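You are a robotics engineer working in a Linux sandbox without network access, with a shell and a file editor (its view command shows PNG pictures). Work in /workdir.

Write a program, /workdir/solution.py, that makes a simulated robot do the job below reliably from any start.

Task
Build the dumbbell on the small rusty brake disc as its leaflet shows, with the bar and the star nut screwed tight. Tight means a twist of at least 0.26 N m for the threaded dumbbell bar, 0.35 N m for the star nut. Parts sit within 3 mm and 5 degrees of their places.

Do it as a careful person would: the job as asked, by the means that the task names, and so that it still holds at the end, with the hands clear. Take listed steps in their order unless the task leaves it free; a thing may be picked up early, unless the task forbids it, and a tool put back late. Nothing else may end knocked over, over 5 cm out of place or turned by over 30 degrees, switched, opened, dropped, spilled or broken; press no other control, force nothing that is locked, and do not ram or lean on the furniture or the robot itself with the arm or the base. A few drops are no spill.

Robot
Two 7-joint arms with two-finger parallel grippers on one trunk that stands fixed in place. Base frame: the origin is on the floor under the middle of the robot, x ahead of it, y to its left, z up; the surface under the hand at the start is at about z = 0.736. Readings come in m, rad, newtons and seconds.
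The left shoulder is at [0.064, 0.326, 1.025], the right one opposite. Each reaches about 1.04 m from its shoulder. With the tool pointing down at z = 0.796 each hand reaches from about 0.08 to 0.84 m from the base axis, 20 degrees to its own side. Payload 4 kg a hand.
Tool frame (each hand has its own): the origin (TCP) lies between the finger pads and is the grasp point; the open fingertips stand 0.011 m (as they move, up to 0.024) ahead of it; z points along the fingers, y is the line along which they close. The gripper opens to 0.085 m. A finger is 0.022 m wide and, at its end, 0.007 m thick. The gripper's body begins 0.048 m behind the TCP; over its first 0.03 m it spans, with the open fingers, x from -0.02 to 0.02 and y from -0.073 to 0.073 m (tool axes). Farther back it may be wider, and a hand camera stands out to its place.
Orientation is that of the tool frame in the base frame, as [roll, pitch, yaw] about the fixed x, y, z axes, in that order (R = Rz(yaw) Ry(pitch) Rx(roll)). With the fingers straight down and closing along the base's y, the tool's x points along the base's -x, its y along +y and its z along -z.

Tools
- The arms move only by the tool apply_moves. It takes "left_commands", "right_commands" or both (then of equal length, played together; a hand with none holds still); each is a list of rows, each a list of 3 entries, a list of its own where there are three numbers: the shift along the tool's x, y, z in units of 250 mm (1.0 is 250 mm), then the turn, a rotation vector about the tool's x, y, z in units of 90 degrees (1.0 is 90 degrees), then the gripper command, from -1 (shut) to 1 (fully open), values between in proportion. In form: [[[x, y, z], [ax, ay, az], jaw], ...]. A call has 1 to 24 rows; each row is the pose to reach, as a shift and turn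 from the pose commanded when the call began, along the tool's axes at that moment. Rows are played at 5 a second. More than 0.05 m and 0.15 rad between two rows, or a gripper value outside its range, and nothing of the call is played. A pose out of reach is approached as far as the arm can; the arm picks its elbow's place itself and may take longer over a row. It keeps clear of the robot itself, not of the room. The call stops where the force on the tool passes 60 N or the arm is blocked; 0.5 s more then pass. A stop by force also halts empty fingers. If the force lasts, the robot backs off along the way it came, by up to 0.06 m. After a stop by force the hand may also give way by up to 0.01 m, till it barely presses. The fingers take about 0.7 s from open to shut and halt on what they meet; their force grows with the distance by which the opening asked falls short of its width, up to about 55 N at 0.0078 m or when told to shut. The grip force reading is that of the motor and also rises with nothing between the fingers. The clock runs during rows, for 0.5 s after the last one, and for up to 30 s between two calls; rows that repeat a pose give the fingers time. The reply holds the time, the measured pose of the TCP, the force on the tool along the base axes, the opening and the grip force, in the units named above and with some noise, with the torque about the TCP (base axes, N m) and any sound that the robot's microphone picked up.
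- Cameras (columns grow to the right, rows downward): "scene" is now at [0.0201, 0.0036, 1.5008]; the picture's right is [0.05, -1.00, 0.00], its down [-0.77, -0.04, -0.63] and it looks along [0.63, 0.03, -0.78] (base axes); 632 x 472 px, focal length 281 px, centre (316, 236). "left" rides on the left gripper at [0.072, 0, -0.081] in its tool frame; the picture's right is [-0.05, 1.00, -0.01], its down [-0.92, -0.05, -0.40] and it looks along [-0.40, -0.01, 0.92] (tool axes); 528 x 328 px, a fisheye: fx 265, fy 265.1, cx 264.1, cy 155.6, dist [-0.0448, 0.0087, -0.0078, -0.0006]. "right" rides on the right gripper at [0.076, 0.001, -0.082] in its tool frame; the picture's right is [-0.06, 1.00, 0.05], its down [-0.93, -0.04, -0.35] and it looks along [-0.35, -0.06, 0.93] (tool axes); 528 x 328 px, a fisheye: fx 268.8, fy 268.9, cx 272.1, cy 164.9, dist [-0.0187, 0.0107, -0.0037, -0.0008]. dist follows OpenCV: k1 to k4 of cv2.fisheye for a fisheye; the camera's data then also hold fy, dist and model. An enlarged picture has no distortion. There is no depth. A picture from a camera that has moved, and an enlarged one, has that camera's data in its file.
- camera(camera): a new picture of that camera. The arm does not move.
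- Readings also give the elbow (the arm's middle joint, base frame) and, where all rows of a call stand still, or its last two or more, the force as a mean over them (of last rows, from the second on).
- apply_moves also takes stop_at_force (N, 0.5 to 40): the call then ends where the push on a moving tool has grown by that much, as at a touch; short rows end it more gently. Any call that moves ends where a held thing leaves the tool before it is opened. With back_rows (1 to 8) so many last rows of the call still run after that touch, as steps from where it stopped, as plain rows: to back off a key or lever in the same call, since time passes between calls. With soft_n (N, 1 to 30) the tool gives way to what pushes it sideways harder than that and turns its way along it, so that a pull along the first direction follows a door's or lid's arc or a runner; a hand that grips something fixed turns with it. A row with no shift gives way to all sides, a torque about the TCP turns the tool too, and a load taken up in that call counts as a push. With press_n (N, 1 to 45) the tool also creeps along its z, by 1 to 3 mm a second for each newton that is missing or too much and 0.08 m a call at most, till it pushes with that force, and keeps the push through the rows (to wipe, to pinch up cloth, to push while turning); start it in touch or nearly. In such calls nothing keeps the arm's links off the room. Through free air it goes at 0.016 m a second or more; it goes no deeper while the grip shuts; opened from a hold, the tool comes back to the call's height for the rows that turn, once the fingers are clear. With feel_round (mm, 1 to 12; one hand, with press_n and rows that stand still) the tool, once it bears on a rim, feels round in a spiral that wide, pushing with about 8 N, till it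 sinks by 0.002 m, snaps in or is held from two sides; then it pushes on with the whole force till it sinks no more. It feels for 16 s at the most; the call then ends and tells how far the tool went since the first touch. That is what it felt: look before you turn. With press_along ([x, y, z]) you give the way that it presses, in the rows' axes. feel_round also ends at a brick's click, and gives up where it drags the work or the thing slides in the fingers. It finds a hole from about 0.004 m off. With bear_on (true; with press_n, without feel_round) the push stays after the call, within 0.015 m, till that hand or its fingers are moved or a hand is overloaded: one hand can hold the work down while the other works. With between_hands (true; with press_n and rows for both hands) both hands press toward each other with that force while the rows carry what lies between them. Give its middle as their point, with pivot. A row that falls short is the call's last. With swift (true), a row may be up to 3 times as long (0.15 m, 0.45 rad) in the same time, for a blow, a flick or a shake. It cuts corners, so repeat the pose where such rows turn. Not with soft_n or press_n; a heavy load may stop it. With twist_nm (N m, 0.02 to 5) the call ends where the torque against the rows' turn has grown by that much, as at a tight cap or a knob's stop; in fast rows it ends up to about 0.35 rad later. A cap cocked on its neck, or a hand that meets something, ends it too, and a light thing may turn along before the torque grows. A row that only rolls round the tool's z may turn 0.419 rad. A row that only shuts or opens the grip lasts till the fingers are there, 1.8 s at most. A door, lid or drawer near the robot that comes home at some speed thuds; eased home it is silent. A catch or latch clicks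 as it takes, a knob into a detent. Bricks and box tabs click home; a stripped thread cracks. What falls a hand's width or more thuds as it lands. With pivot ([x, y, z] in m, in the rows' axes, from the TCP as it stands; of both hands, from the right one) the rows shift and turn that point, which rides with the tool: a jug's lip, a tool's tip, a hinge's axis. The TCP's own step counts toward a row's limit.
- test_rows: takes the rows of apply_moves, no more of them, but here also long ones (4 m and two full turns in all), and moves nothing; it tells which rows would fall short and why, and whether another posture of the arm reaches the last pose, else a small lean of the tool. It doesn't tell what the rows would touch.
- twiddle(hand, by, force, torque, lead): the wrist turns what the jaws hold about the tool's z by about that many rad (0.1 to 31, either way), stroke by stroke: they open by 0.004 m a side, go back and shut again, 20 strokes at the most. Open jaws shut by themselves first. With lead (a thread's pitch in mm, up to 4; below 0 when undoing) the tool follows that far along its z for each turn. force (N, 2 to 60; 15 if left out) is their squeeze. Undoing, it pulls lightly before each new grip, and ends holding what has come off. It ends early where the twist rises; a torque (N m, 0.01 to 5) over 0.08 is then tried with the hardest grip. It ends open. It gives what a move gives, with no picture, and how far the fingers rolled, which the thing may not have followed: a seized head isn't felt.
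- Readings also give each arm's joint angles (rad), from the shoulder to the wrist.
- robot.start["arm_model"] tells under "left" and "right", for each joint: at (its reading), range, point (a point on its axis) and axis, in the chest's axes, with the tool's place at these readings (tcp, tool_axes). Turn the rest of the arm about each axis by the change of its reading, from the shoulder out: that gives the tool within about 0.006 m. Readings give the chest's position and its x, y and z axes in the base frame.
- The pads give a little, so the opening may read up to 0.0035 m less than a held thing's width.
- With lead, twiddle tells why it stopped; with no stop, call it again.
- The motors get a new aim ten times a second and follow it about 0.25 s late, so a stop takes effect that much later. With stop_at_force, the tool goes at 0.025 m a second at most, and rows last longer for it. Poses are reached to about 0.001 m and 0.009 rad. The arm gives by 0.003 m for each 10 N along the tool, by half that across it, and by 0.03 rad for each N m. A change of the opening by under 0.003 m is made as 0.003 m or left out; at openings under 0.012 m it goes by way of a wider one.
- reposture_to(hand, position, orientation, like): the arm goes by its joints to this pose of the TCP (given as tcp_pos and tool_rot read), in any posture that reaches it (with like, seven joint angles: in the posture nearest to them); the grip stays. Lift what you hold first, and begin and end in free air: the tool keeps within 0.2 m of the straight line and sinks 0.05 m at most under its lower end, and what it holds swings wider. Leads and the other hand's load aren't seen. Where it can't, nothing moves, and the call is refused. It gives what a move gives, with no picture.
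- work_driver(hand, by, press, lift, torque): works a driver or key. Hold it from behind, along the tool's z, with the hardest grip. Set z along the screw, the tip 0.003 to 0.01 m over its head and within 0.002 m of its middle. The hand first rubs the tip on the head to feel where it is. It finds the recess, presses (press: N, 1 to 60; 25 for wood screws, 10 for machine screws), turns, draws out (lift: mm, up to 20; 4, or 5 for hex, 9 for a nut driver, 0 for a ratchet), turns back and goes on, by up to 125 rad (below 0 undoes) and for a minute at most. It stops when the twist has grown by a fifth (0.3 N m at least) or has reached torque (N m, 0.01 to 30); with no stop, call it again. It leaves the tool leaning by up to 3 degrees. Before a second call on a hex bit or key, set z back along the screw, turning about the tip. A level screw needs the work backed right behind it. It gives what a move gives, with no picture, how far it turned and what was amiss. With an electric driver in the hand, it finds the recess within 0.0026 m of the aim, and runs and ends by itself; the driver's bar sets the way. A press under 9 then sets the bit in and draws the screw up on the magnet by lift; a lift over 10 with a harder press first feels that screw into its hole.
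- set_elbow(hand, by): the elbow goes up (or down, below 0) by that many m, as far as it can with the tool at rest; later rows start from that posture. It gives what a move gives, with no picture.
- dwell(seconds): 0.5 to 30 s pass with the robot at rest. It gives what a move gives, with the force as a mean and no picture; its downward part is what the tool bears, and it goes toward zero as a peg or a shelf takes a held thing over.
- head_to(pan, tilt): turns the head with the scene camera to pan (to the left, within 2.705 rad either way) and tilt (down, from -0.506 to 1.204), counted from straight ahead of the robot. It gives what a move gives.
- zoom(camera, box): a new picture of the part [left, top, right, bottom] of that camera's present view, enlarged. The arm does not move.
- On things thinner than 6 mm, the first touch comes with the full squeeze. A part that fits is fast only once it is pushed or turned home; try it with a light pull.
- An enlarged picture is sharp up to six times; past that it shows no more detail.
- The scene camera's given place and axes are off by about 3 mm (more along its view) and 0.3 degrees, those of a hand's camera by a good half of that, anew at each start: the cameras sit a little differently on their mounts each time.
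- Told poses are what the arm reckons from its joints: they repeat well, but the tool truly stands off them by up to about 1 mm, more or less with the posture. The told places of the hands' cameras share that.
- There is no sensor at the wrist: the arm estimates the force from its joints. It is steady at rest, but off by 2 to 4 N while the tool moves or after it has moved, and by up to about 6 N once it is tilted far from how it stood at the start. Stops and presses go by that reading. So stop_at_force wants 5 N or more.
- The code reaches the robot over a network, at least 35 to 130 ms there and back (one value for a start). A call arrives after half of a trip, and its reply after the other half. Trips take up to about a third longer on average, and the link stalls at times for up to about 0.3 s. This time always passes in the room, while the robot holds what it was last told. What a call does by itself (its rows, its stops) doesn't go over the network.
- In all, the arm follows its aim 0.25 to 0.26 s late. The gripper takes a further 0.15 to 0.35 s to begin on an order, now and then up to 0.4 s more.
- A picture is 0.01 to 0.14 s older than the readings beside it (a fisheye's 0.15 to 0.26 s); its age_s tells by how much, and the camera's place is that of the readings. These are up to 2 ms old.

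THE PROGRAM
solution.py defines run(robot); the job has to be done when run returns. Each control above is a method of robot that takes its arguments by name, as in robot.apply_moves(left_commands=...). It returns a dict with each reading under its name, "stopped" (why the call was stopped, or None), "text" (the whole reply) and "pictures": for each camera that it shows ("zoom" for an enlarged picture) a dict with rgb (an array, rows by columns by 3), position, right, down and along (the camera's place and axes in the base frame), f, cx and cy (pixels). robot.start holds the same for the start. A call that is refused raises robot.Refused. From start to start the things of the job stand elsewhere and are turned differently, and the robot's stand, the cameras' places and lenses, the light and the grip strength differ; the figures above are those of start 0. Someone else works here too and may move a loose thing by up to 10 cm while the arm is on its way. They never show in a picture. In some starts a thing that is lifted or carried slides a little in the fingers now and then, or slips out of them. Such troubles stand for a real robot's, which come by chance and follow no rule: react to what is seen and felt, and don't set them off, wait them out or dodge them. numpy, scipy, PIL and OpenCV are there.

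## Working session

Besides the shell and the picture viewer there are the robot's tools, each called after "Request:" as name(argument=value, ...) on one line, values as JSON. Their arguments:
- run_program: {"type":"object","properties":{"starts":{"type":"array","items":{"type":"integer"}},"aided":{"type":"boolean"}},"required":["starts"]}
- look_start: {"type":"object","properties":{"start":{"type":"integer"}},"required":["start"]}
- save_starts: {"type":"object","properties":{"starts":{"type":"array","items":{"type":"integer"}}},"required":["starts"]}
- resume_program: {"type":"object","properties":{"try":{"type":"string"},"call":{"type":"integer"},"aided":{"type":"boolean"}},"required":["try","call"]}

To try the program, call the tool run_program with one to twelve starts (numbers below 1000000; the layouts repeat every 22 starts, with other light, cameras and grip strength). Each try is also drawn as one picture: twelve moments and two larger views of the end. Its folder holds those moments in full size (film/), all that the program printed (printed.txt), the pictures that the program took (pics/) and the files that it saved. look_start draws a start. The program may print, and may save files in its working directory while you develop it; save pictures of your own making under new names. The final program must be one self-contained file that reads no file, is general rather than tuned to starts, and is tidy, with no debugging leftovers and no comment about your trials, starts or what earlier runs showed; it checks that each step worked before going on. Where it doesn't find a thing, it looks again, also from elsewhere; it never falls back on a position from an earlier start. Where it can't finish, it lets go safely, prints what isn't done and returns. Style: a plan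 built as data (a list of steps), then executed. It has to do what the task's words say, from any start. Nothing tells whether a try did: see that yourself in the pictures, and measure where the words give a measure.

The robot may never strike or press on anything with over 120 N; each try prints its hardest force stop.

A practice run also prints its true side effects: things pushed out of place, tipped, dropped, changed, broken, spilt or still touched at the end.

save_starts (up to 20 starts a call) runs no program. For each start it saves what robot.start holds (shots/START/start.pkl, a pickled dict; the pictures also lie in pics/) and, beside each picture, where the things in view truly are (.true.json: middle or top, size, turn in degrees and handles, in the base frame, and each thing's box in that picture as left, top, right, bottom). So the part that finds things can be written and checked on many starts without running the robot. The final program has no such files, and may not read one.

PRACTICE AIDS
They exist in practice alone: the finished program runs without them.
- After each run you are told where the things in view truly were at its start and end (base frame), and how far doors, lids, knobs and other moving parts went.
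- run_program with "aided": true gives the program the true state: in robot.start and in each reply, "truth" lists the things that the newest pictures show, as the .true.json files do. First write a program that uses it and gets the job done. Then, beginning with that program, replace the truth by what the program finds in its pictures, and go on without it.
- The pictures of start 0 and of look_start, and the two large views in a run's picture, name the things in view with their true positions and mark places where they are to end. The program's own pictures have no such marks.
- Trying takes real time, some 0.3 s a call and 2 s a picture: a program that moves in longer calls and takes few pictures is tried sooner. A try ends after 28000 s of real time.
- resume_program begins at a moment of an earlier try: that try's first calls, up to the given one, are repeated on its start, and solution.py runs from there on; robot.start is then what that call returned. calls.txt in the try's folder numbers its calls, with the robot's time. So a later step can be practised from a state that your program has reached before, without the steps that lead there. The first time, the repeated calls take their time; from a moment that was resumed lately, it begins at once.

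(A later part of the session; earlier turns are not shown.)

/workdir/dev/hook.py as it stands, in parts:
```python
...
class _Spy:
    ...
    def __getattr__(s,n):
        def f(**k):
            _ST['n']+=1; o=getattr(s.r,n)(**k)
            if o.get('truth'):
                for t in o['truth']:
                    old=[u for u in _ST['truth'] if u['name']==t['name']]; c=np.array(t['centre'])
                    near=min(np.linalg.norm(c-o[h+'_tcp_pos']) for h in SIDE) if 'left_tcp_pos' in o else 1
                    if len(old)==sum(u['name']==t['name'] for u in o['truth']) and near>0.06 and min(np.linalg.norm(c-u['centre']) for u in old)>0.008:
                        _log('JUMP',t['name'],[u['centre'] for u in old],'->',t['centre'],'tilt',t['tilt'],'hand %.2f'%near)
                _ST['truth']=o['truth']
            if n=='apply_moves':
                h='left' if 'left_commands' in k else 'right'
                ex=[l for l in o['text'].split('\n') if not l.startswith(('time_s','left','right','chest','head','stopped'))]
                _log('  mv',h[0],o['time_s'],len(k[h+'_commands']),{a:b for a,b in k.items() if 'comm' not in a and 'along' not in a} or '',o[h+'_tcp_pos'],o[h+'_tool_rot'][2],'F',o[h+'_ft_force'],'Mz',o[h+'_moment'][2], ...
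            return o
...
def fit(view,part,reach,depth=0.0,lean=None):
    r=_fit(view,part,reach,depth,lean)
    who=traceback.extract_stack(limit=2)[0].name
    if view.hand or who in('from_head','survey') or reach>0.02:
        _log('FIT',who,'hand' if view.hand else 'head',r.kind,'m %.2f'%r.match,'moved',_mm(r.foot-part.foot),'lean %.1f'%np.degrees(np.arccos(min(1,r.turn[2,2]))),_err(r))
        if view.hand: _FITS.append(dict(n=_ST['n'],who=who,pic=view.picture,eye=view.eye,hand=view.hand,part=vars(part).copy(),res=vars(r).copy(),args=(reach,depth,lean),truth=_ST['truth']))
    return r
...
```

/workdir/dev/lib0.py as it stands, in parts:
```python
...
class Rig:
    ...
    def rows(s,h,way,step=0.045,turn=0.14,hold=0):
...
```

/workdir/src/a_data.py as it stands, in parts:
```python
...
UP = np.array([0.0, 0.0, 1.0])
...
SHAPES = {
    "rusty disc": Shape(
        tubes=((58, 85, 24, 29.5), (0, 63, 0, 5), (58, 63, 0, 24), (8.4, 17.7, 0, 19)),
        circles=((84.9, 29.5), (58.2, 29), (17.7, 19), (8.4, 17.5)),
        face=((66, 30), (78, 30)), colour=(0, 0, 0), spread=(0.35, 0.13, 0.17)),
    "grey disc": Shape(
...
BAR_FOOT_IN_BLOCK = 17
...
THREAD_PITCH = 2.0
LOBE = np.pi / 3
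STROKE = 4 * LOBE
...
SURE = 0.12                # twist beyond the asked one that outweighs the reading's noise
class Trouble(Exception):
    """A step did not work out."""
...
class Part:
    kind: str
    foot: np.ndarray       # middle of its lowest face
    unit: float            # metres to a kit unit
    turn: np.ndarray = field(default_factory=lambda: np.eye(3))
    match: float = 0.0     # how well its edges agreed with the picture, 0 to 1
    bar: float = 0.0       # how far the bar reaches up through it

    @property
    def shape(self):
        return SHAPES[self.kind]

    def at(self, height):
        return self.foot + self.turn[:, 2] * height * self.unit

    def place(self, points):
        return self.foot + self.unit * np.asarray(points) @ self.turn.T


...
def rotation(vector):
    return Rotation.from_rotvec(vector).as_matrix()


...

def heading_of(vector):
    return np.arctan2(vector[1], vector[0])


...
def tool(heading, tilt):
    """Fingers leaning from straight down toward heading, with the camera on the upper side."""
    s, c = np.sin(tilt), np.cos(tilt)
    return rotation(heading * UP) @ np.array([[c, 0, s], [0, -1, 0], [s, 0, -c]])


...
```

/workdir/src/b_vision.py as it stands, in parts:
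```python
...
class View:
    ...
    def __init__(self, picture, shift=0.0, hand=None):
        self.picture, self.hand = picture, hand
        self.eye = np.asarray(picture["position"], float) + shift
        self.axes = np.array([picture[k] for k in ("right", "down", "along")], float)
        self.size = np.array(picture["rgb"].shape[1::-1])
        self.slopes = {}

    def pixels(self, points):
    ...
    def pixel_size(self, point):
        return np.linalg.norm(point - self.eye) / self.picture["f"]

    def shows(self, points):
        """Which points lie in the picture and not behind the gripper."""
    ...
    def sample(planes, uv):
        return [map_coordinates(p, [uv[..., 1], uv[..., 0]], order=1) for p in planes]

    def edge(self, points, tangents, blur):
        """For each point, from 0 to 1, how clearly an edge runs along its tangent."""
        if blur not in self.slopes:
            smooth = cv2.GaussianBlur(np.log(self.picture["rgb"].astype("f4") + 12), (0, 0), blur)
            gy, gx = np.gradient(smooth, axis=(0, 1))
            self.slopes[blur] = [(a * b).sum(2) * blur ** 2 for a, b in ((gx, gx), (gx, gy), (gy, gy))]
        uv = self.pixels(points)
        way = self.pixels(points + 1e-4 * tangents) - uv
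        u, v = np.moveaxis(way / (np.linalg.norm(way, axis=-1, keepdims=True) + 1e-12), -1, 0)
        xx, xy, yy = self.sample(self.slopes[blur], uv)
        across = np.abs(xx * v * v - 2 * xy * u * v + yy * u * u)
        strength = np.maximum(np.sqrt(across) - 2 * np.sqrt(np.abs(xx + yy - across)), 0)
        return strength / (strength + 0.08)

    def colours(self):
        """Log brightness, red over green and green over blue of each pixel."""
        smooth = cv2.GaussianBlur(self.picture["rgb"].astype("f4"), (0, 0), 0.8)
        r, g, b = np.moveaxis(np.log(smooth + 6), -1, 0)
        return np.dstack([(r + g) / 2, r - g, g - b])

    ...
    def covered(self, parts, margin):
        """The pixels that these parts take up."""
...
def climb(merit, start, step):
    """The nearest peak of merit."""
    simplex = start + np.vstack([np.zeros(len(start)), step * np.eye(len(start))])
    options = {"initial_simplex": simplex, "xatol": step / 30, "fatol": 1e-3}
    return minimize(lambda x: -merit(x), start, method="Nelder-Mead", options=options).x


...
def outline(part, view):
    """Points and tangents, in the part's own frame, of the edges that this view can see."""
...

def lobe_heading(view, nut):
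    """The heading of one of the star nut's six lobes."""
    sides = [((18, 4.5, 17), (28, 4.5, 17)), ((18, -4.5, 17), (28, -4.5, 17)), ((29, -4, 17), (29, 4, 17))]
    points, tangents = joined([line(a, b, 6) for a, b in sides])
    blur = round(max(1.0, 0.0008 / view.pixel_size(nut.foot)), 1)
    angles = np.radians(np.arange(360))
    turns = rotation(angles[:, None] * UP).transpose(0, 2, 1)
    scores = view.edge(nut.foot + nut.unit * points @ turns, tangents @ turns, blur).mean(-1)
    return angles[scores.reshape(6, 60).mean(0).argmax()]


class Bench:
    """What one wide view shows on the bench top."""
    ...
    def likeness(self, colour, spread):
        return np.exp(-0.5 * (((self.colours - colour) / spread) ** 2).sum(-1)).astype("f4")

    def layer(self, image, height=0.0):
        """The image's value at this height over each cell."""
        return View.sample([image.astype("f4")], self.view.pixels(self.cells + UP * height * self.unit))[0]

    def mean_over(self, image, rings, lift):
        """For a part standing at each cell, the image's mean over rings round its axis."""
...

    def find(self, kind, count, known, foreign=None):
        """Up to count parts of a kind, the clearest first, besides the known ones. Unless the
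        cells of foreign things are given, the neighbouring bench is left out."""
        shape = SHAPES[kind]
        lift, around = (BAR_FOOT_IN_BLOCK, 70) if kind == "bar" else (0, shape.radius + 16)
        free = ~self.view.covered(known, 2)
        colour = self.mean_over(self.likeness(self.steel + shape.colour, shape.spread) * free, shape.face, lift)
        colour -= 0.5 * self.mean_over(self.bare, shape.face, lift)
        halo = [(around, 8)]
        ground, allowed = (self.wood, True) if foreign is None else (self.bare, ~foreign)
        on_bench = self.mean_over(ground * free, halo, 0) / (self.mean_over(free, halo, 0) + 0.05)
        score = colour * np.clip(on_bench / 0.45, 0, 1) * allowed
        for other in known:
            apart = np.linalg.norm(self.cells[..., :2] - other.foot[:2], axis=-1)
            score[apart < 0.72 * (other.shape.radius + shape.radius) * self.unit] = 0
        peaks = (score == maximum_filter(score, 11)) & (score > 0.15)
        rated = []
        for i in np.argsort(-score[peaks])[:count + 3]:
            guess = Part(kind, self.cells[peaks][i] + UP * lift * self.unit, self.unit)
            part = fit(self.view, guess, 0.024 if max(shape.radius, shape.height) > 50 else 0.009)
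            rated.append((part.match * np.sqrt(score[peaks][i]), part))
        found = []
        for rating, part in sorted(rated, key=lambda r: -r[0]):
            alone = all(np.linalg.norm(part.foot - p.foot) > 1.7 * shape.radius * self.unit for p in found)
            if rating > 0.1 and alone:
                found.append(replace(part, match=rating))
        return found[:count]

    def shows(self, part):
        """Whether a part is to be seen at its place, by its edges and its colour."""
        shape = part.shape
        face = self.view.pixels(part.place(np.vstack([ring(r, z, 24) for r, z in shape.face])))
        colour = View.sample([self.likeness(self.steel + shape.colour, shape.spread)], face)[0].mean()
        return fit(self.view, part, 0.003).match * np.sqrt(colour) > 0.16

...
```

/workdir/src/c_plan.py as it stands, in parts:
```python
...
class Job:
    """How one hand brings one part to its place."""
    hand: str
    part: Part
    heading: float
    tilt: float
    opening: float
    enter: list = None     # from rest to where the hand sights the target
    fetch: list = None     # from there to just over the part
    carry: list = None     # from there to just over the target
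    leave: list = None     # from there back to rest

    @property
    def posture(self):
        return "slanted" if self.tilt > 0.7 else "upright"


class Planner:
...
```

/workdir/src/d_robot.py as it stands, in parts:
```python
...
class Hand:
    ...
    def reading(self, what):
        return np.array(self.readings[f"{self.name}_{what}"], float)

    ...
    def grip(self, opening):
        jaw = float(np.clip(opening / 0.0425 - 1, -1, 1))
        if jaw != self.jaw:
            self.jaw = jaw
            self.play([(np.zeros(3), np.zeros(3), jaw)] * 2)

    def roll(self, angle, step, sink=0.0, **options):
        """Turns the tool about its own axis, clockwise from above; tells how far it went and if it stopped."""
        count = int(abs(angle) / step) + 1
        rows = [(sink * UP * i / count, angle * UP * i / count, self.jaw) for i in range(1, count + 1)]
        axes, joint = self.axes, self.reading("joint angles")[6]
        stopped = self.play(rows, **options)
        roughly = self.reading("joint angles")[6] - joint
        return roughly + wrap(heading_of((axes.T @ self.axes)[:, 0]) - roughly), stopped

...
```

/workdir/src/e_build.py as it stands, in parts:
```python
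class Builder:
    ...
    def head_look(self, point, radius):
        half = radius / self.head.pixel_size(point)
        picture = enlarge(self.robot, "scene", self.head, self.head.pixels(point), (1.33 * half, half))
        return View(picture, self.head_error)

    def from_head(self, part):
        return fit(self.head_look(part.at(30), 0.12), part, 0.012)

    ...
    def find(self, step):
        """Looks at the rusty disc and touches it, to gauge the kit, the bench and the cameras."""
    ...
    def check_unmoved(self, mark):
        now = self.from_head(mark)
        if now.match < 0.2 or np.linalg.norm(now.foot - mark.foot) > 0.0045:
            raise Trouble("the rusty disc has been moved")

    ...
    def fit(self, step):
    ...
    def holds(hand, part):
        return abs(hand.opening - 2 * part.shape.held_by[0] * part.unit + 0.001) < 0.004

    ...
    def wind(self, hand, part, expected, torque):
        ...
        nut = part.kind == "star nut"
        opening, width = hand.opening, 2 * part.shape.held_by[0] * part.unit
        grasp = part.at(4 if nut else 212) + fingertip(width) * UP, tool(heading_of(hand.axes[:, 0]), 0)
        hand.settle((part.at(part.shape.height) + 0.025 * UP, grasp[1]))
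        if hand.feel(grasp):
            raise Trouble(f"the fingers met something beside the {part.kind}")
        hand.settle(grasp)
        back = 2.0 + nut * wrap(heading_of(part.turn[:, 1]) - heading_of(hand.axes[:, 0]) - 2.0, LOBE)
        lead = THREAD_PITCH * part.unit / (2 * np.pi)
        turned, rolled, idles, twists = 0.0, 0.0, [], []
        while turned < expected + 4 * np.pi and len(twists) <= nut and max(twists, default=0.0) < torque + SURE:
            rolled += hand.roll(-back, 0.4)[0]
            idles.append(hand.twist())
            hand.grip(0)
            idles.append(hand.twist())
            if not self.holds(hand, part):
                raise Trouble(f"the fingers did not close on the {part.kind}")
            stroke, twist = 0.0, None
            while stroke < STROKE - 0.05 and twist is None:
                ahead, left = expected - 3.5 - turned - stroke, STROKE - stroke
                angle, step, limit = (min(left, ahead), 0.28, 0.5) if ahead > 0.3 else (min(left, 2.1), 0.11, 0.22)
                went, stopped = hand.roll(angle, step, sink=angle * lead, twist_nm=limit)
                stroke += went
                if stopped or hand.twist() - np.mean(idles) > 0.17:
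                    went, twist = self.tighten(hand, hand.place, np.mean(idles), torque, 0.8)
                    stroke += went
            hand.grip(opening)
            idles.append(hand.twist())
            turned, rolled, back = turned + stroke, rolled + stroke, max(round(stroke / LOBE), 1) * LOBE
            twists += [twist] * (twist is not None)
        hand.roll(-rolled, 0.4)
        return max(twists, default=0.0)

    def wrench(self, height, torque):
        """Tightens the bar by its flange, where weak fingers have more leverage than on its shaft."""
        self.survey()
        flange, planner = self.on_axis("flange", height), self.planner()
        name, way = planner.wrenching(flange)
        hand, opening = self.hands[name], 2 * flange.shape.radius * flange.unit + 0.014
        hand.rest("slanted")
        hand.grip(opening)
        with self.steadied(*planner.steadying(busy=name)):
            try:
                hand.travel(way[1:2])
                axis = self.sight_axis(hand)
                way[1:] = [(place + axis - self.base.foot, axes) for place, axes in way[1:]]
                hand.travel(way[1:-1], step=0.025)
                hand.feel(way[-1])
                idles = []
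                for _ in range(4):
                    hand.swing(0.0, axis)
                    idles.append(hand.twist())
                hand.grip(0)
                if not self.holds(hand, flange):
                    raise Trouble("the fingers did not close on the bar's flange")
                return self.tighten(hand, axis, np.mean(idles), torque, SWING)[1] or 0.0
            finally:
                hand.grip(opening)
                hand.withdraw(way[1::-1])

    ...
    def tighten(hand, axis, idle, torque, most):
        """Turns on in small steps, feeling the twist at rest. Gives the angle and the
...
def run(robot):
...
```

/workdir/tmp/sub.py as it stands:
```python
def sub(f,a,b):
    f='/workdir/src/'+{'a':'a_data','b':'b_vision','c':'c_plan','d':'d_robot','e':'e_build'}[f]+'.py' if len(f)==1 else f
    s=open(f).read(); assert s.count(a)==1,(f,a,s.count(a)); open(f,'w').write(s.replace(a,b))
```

```bash
cd /workdir && mkdir -p bak && cp -r src bak/src020 && cat > tmp/p1.py <<'E'
exec(open('/workdir/tmp/sub.py').read())
# ---- robot
sub('d','''        roughly = self.reading("joint angles")[6] - joint
''','''        roughly = (self.reading("joint angles")[6] - joint) * (self.arm.axes[6] @ self.arm.tool[:, 2])
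''')
# ---- winding, bounded
s=open('/workdir/src/e_build.py').read()
a=s.index('        lead = THREAD_PITCH * part.unit / (2 * np.pi)\n'); b=s.index('    def wrench(self')
s=s[:a]+'''        turned, rolled, idles, twists = 0.0, 0.0, [], []
        for _ in range(int(expected / STROKE) + 6):
            rolled += hand.roll(-back, 0.4)[0]
            idles.append(hand.twist())
            hand.grip(0)
            idles.append(hand.twist())
            if not self.holds(hand, part):
                raise Trouble(f"the fingers did not close on the {part.kind}")
            angle, twist = self.stroke(hand, expected - 3.5 - turned, np.mean(idles), torque)
            hand.grip(opening)
            idles.append(hand.twist())
            turned, rolled, back = turned + angle, rolled + angle, max(round(angle / LOBE), 1) * LOBE
            twists += [twist] * (twist is not None)
            if len(twists) > nut or max(twists, default=0.0) > torque + SURE:
                break
        hand.roll(-rolled, 0.4)
        return max(twists, default=0.0)

    def stroke(self, hand, free, idle, torque):
        """Turns the held part by one stroke, fast for the angle that it is sure to run free.
        Gives the angle and, if the part has come to its stop, the twist that it held."""
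        lead = THREAD_PITCH * self.base.unit / (2 * np.pi)
        turned, twist = 0.0, None
        for _ in range(8):
            ahead, left = free - turned, STROKE - turned
            angle, step, limit = (min(left, ahead), 0.28, 0.5) if ahead > 0.3 else (min(left, 2.1), 0.11, 0.22)
            went, stopped = hand.roll(angle, step, sink=angle * lead, twist_nm=limit)
            turned += went
            if stopped or hand.twist() - idle > 0.17:
                went, twist = self.tighten(hand, hand.place, idle, torque, 0.8)
                turned += went
            if turned > STROKE - 0.05 or twist is not None:
                break
        return turned, twist

'''+s[b:]
open('/workdir/src/e_build.py','w').write(s)
sub('e','''        now = self.from_head(mark)
        if now.match < 0.2 or np.linalg.norm(now.foot - mark.foot) > 0.0045:
''','''        view = self.head_look(mark.at(30), 0.12)
        if fit(view, mark, 0.003).match < max(0.2, 0.7 * fit(view, mark, 0.02).match):
''')
sub('/workdir/dev/hook.py',"_ST['n']+=1; o=","_ST['n']+=1\n            if _ST['n']>1400: raise SystemExit('too many calls')\n            o=")
sub('/workdir/dev/hook.py',"who in('from_head','survey') or reach>0.02:","who in('from_head','survey','check_unmoved'):")

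# ---- data
sub('a','''def heading_of(vector):''','''def leaning(axis):
    """The least rotation that takes the upright to this axis."""
    side = np.cross(UP, axis) + 1e-12
    return rotation(side / np.linalg.norm(side) * np.arctan2(np.linalg.norm(side), axis[2]))


def directions(spacing, lowest, highest):
    """Evenly spread unit vectors whose z lies between the limits."""
    z = np.arange(highest, lowest, -spacing ** 2 / (2 * np.pi))
    angle, out = np.arange(len(z)) * np.pi * (3 - np.sqrt(5)), np.sqrt(1 - z ** 2)
    return np.c_[out * np.cos(angle), out * np.sin(angle), z]


def heading_of(vector):''')
sub('a','''    bar: float = 0.0       # how far the bar reaches up through it
''','''    bar: float = 0.0       # how far the bar reaches up through it
    fallen: bool = False   # whether it lies on its side, leans or rests on another thing
''')
sub('a','''    def at(self, height):''','''    @property
    def middle(self):
        return self.at(self.shape.height / 2)

    def at(self, height):''')

# ---- vision
s=open('/workdir/src/b_vision.py').read()
a=s.index('    def edge(self'); b=s.index('    def colours(self')
s=s[:a]+'''    def slopes(self, blur):
        """Products of the picture's slopes along its columns and rows."""
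        if blur not in self.known_slopes:
            smooth = cv2.GaussianBlur(np.log(self.picture["rgb"].astype("f4") + 12), (0, 0), blur)
            gy, gx = np.gradient(smooth, axis=(0, 1))
            self.known_slopes[blur] = [(a * b).sum(2) * blur ** 2 for a, b in ((gx, gx), (gx, gy), (gy, gy))]
        return self.known_slopes[blur]

    @staticmethod
    def clarity(xx, xy, yy, angle):
        """From 0 to 1, how clearly such slopes make an edge that runs at this angle."""
        u, v = np.cos(angle), np.sin(angle)
        across = np.abs(xx * v * v - 2 * xy * u * v + yy * u * u)
        strength = np.maximum(np.sqrt(across) - 2 * np.sqrt(np.abs(xx + yy - across)), 0)
        return strength / (strength + 0.08)

    def strokes(self, points, tangents):
        """Where the points lie in the picture, and at what angles their tangents run."""
        uv = self.pixels(points)
        return uv, heading_of(np.moveaxis(self.pixels(points + 1e-4 * tangents) - uv, -1, 0))

    def edge(self, points, tangents, blur):
        """For each point, how clearly an edge runs along its tangent."""
        uv, angle = self.strokes(points, tangents)
        return self.clarity(*self.sample(self.slopes(blur), uv), angle)

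'''+s[b:]
s=s.replace("self.slopes = {}","self.known_slopes = {}")
s=s.replace('''def lobe_heading(view, nut):
    """The heading of one of the star nut's six lobes."""''','''def fit_any_way(views, part, middles):
    """The part in the poses that agree best with the views, however it is turned,
    with its middle near one of the given points."""
    half = part.shape.height / 2 * part.unit
    size, centre = max(half, part.shape.radius * part.unit), middles.mean(0)

    def posed(middle, axis):
        turn = leaning(axis)
        return replace(part, foot=middle - half * turn[:, 2], turn=turn)

    def blur(view, metres):
        return round(max(1.0, metres / view.pixel_size(centre)), 1)

    def refine(start, metres):
        edges = [(view, *outline(start, view)) for view in views]

        def moved(x):
            return posed(start.middle + x[:3], start.turn @ (x[3], x[4], size))

        def merit(x):
            trial = moved(x)
            trial.turn = start.turn @ leaning(trial.turn[:, 2] @ start.turn)
            return np.mean([view.edge(trial.place(points), tangents @ trial.turn.T, blur(view, metres)).sum()
                            / max(len(points), 60) for view, points, tangents in edges])

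        x = climb(merit, np.zeros(5), 1.5 * metres)
        return replace(moved(x), match=merit(x))

    axes = directions(0.005 / size, -0.3, 0.35 if part.kind == "bar" else 1.0)
    scores = np.zeros((len(axes), len(middles)), "f4")
    for view in views:
        maps = np.array([view.clarity(*view.slopes(blur(view, 0.002)), a) for a in np.arange(24) * np.pi / 24])
        shifts = (view.pixels(middles) - view.pixels(centre))[:, None]
        for score, axis in zip(scores, axes):
            trial = posed(centre, axis)
            points, tangents = outline(trial, view)
            uv, angle = view.strokes(trial.place(points[::2]), tangents[::2] @ trial.turn.T)
            u, v = np.clip(uv + shifts, 0, view.size - 1).astype(int).T
            score += maps[(angle[:, None] / np.pi * 24).round().astype(int) % 24, v, u].sum(0) / max(len(u), 30)
    starts = [posed(middles[scores[i].argmax()], axes[i]) for i in np.argsort(-scores.max(1))[:12]]
    return sorted((refine(refine(start, 0.0015), 0.0005) for start in starts), key=lambda p: -p.match)


def with_lobes(view, nut):
    """The star nut, turned so that its x runs along one of its six lobes."""''')
s=s.replace('''    turns = rotation(angles[:, None] * UP).transpose(0, 2, 1)
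''','''    turns = (nut.turn @ rotation(angles[:, None] * UP)).transpose(0, 2, 1)
''').replace('''    return angles[scores.reshape(6, 60).mean(0).argmax()]
''','''    return replace(nut, turn=turns[scores.reshape(6, 60).mean(0).argmax()].T)
''')
a=s.index('    def find(self, kind'); b=s.index('    def shows(self, part)')
s=s[:a]+'''    def find(self, kind, count, known, likely=None, barred=()):
        """Up to count upright parts of a kind, the clearest first, besides the known and the barred ones.
        Outside the likely cells a part must show more clearly, and must be on the wooden bench."""
        shape = SHAPES[kind]
        lift, around = (BAR_FOOT_IN_BLOCK, 70) if kind == "bar" else (0, shape.radius + 16)
        free = ~self.view.covered(known, 2)
        colour = self.mean_over(self.likeness(self.steel + shape.colour, shape.spread) * free, shape.face, lift)
        colour -= 0.5 * self.mean_over(self.bare, shape.face, lift)
        wood, bare, whole = (self.mean_over(a * free, [(around, 8)], 0) for a in (self.wood, self.bare, 1.0))
        ground, weight = (wood, 1.0) if likely is None else (np.where(likely, bare, wood), 0.4 + 0.6 * likely)
        score = colour * np.clip(ground / (whole + 0.05) / 0.45, 0, 1) * weight
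        for other in [*known, *barred]:
            apart = np.linalg.norm(self.cells[..., :2] - other.foot[:2], axis=-1)
            score[apart < 0.72 * (other.shape.radius + shape.radius) * self.unit] = 0
        peaks = (score == maximum_filter(score, 11)) & (score > 0.12)
        found = []
        for i in np.argsort(-score[peaks])[:12]:
            guess = Part(kind, self.cells[peaks][i] + UP * lift * self.unit, self.unit)
            part = fit(self.view, guess, 0.024 if max(shape.radius, shape.height) > 50 else 0.009)
            part.match *= np.sqrt(score[peaks][i])
            same = [p for p in found if np.linalg.norm(part.foot - p.foot) < 1.7 * shape.radius * self.unit]
            if part.match > max([0.1] + [p.match for p in same]):
                found = sorted([p for p in found if p not in same] + [part], key=lambda p: -p.match)
            if i is not None and sum(p.match > 0.45 for p in found) >= count:
                break
        return found[:count]

    def changes(self, earlier):
        """The pixels that differ from an earlier view of the same camera."""
        change = self.colours - earlier.colours
        return np.linalg.norm((change - np.median(change, axis=(0, 1))) * (1, 2, 2), axis=-1) > 0.25

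    def patches(self, mask, kind):
        """The inner cells of each thing within the mask that may be a part of this kind, the likeliest first."""
        shape = SHAPES[kind]
        cells = ((self.layer(mask & (self.bare < 0.15)) > 0.5) & (self.cells[..., 0] < 0.9)).astype("u1")
        cells = cv2.morphologyEx(cells, cv2.MORPH_OPEN, np.ones((2, 2), "u1"))
        cells = cv2.morphologyEx(cells, cv2.MORPH_CLOSE, np.ones((7, 7), "u1"))
        count, things = cv2.connectedComponents(cells)
        colour = self.layer(self.likeness(self.steel + shape.colour, np.multiply(shape.spread, (2.5, 1.5, 1.5))))
        areas, depth = np.bincount(things.ravel(), (colour * cells).ravel()), distance_transform_edt(cells)
        return [self.cells[(things == i) & (depth > 0.35 * depth[things == i].max())]
                for i in np.argsort(-areas)[:3] if areas[i] > 12]

'''+s[b:]
s=s.replace("if i is not None and sum","if sum").replace("        count, things = cv2.connectedComponents(cells)\n        colour","        things = cv2.connectedComponents(cells)[1]\n        colour")
open('/workdir/src/b_vision.py','w').write(s)
E
python tmp/p1.py && grep -n "lobe_heading\|foreign" src/*.py; cat tmp/plall.sh; sed -n 1,60p tmp/pl.py
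```

```text
src/e_build.py:14:        self.foreign = None    # their cells, as of when all parts were last seen
src/e_build.py:78:            seen = [p for p in bench.find(kind, waiting.count(kind), known, self.foreign) if p.match > 0.2]
src/e_build.py:84:                    part.turn = rotation(lobe_heading(view, part) * UP)
src/e_build.py:113:            self.foreign = maximum_filter(cells, 5) > 0
src/e_build.py:125:                    seen.turn = rotation(lobe_heading(view, seen) * UP)
src/e_build.py:171:        self.loose, self.clutter, self.foreign = [], 0.0, None
(python tmp/pl2.py 019_start1 019_start2 019_start3 018_start4 019_start5 016_start0 > tmp/o.txt &  python tmp/pl2.py 019_start6 019_start7 019_start8 019_start9 019_start10 019_start11; wait; cat tmp/o.txt) | sed 's/\/1\.[02]//g; s/01._start//; s/ | /|/g'
import sys,glob,json,pickle,time; sys.path[:0]=['.']
exec(''.join(open(f).read() for f in sorted(glob.glob('src/*.py'))))
NAME={'rusty disc':'rusty','grey disc':'grey','bar':'threaded','grip':'dumbbell grip','sprocket':'timing','guard':'hand g','washer':'thick brass','star nut':'star'}
def load(s):
    S=pickle.load(open(f'shots/{s}/start.pkl','rb')); T=json.load(open(f'shots/{s}/pics/000_scene.true.json'))['things']; u=T[0]['size'][0]/170
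    P=[Part(k,np.r_[t['centre'][:2],t['foot_top_z'][0]],u,rotation(UP*np.radians(t['yaw']))) for k,n in NAME.items() for t in T if t['name'].startswith(n)]
    return {h:Arm(S,h) for h in SIDE},P
def sim(arms,P,verbose=True):
    base=P[0]; loose=P[1:]+[Part('block',p.at(-17),p.unit) for p in P if p.kind=='bar']; built=[base]; out=[]; ok=True
    cl=np.zeros((len(Bench.XS),len(Bench.YS)),'f4'); cl[Bench.XS>max(p.foot[0] for p in P)+0.08]=.3
    cl[np.ix_((Bench.XS>.5)&(Bench.XS<.66),Bench.YS<min(p.foot[1] for p in P)-.06)]=.08
    for st in PLAN[1:]:
        t=time.time(); pl=Planner(arms,built,loose,cl,[])
        if st['do']=='screw':
            try: r=pl.steadying()[0][0]
            except Trouble: r='FAIL'
            out.append('hold'+r); ok&=r!='FAIL'; continue
        try: j=pl.job(st['part'],st['rests_at']); p=j.part; out.append(f"{st['part'][:3]} {j.hand[0]}{j.heading:.1f}/{j.tilt:.1f}"+(f" {time.time()-t:.0f}s" if time.time()-t>3 else ''))
        except Trouble: p=[p for p in loose if p.kind==st['part']][0]; out.append(f"FAIL {p.kind} {p.foot[:2].round(2)} {len(pl.grasps(p.kind))} {time.time()-t:.0f}s"); ok=False
        loose.remove(p); built.append(Part(p.kind,base.at(st['rests_at'] if p.kind!='bar' else 6),p.unit))
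    if verbose or not ok: print(' | '.join(out if verbose else [o for o in out if 'FAIL' in o]),flush=True)
    return ok
if __name__=='__main__':
    for s in range(12): print(s,end=' '); sim(*load(s))
```

```bash
cd /workdir
grep -c "fit_any_way" src/b_vision.py; cat tmp/pl2.py
```

```text
1
exec(open('/workdir/tmp/ld.py').read())
import time,json
def sim(arms,base,loose,cl):
    built=[base]; out=[]
    for st in PLAN[1:]:
        t=time.time(); pl=Planner(arms,built,loose,cl,[])
        if st['do']=='screw':
            try:
                r=pl.steadying()[0][0]
                if st['part']=='bar': r+=pl.steadying(pl.wrenching(Part('flange',base.at(6),base.unit))[0])[0][0]
            except Trouble: r='FAIL'
            out.append('hold'+r); continue
        try: j=pl.job(st['part'],st['rests_at']); p=j.part; out.append(f"{st['part'][:3]} {j.hand[0]}{j.heading:.1f}/{j.tilt:.1f} g{np.linalg.norm((j.carry[2][0]-j.carry[0][0])[:2])*100:.0f},{np.linalg.norm((j.carry[2][0]-base.foot)[:2])*100:.0f}"+("^%.0f"%((j.carry[1][0]-j.carry[0][0])[2]*100) if j.carry[1][0][2]>j.carry[0][0][2] else "")+(f" {time.time()-t:.0f}s" if time.time()-t>3 else ''))
        except Trouble: p=[p for p in loose if p.kind==st['part']][0]; out.append(f"FAIL {p.kind} {p.foot[:2].round(2)} {len(pl.grasps(p.kind))} {time.time()-t:.0f}s")
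        loose.remove(p); built.append(Part(p.kind,base.at(st['rests_at'] if p.kind!='bar' else 6),p.unit))
    print(' | '.join(out),flush=True)
def shot(s):
    S=pickle.load(open(f'shots/{s}/start.pkl','rb')); T=json.load(open(f'shots/{s}/pics/000_scene.true.json'))['things']; u=T[0]['size'][0]/170
    P=[Part(k,np.r_[t['centre'][:2],t['foot_top_z'][0]],u,rotation(UP*np.radians(t['yaw']))) for k in list(SHAPES)[:8]+['block'] for t in T if t['name'].startswith(NAME[k])]
    return {h:Arm(S,h) for h in SIDE},P[0],P[1:],Bench(View(S['pictures']['scene']),P[0].foot[2],u)
if __name__=='__main__':
  for run in sys.argv[1:]:
    s=int(run.split('start')[1])
    f=load(run)['views'][1]; v=vw(f); base=Part(**f['base']); loose=[Part(**p) for p in f['loose']]
    print(run,end=' '); A,base,loose,_=shot(s%22); loose=[p for p in loose if p.kind!='block']; loose+=[Part('block',p.at(-17),p.unit) for p in loose if p.kind=='bar']; sim(A,base,loose,Bench(v,base.foot[2],base.unit).clutter([base],loose,0.0))
```

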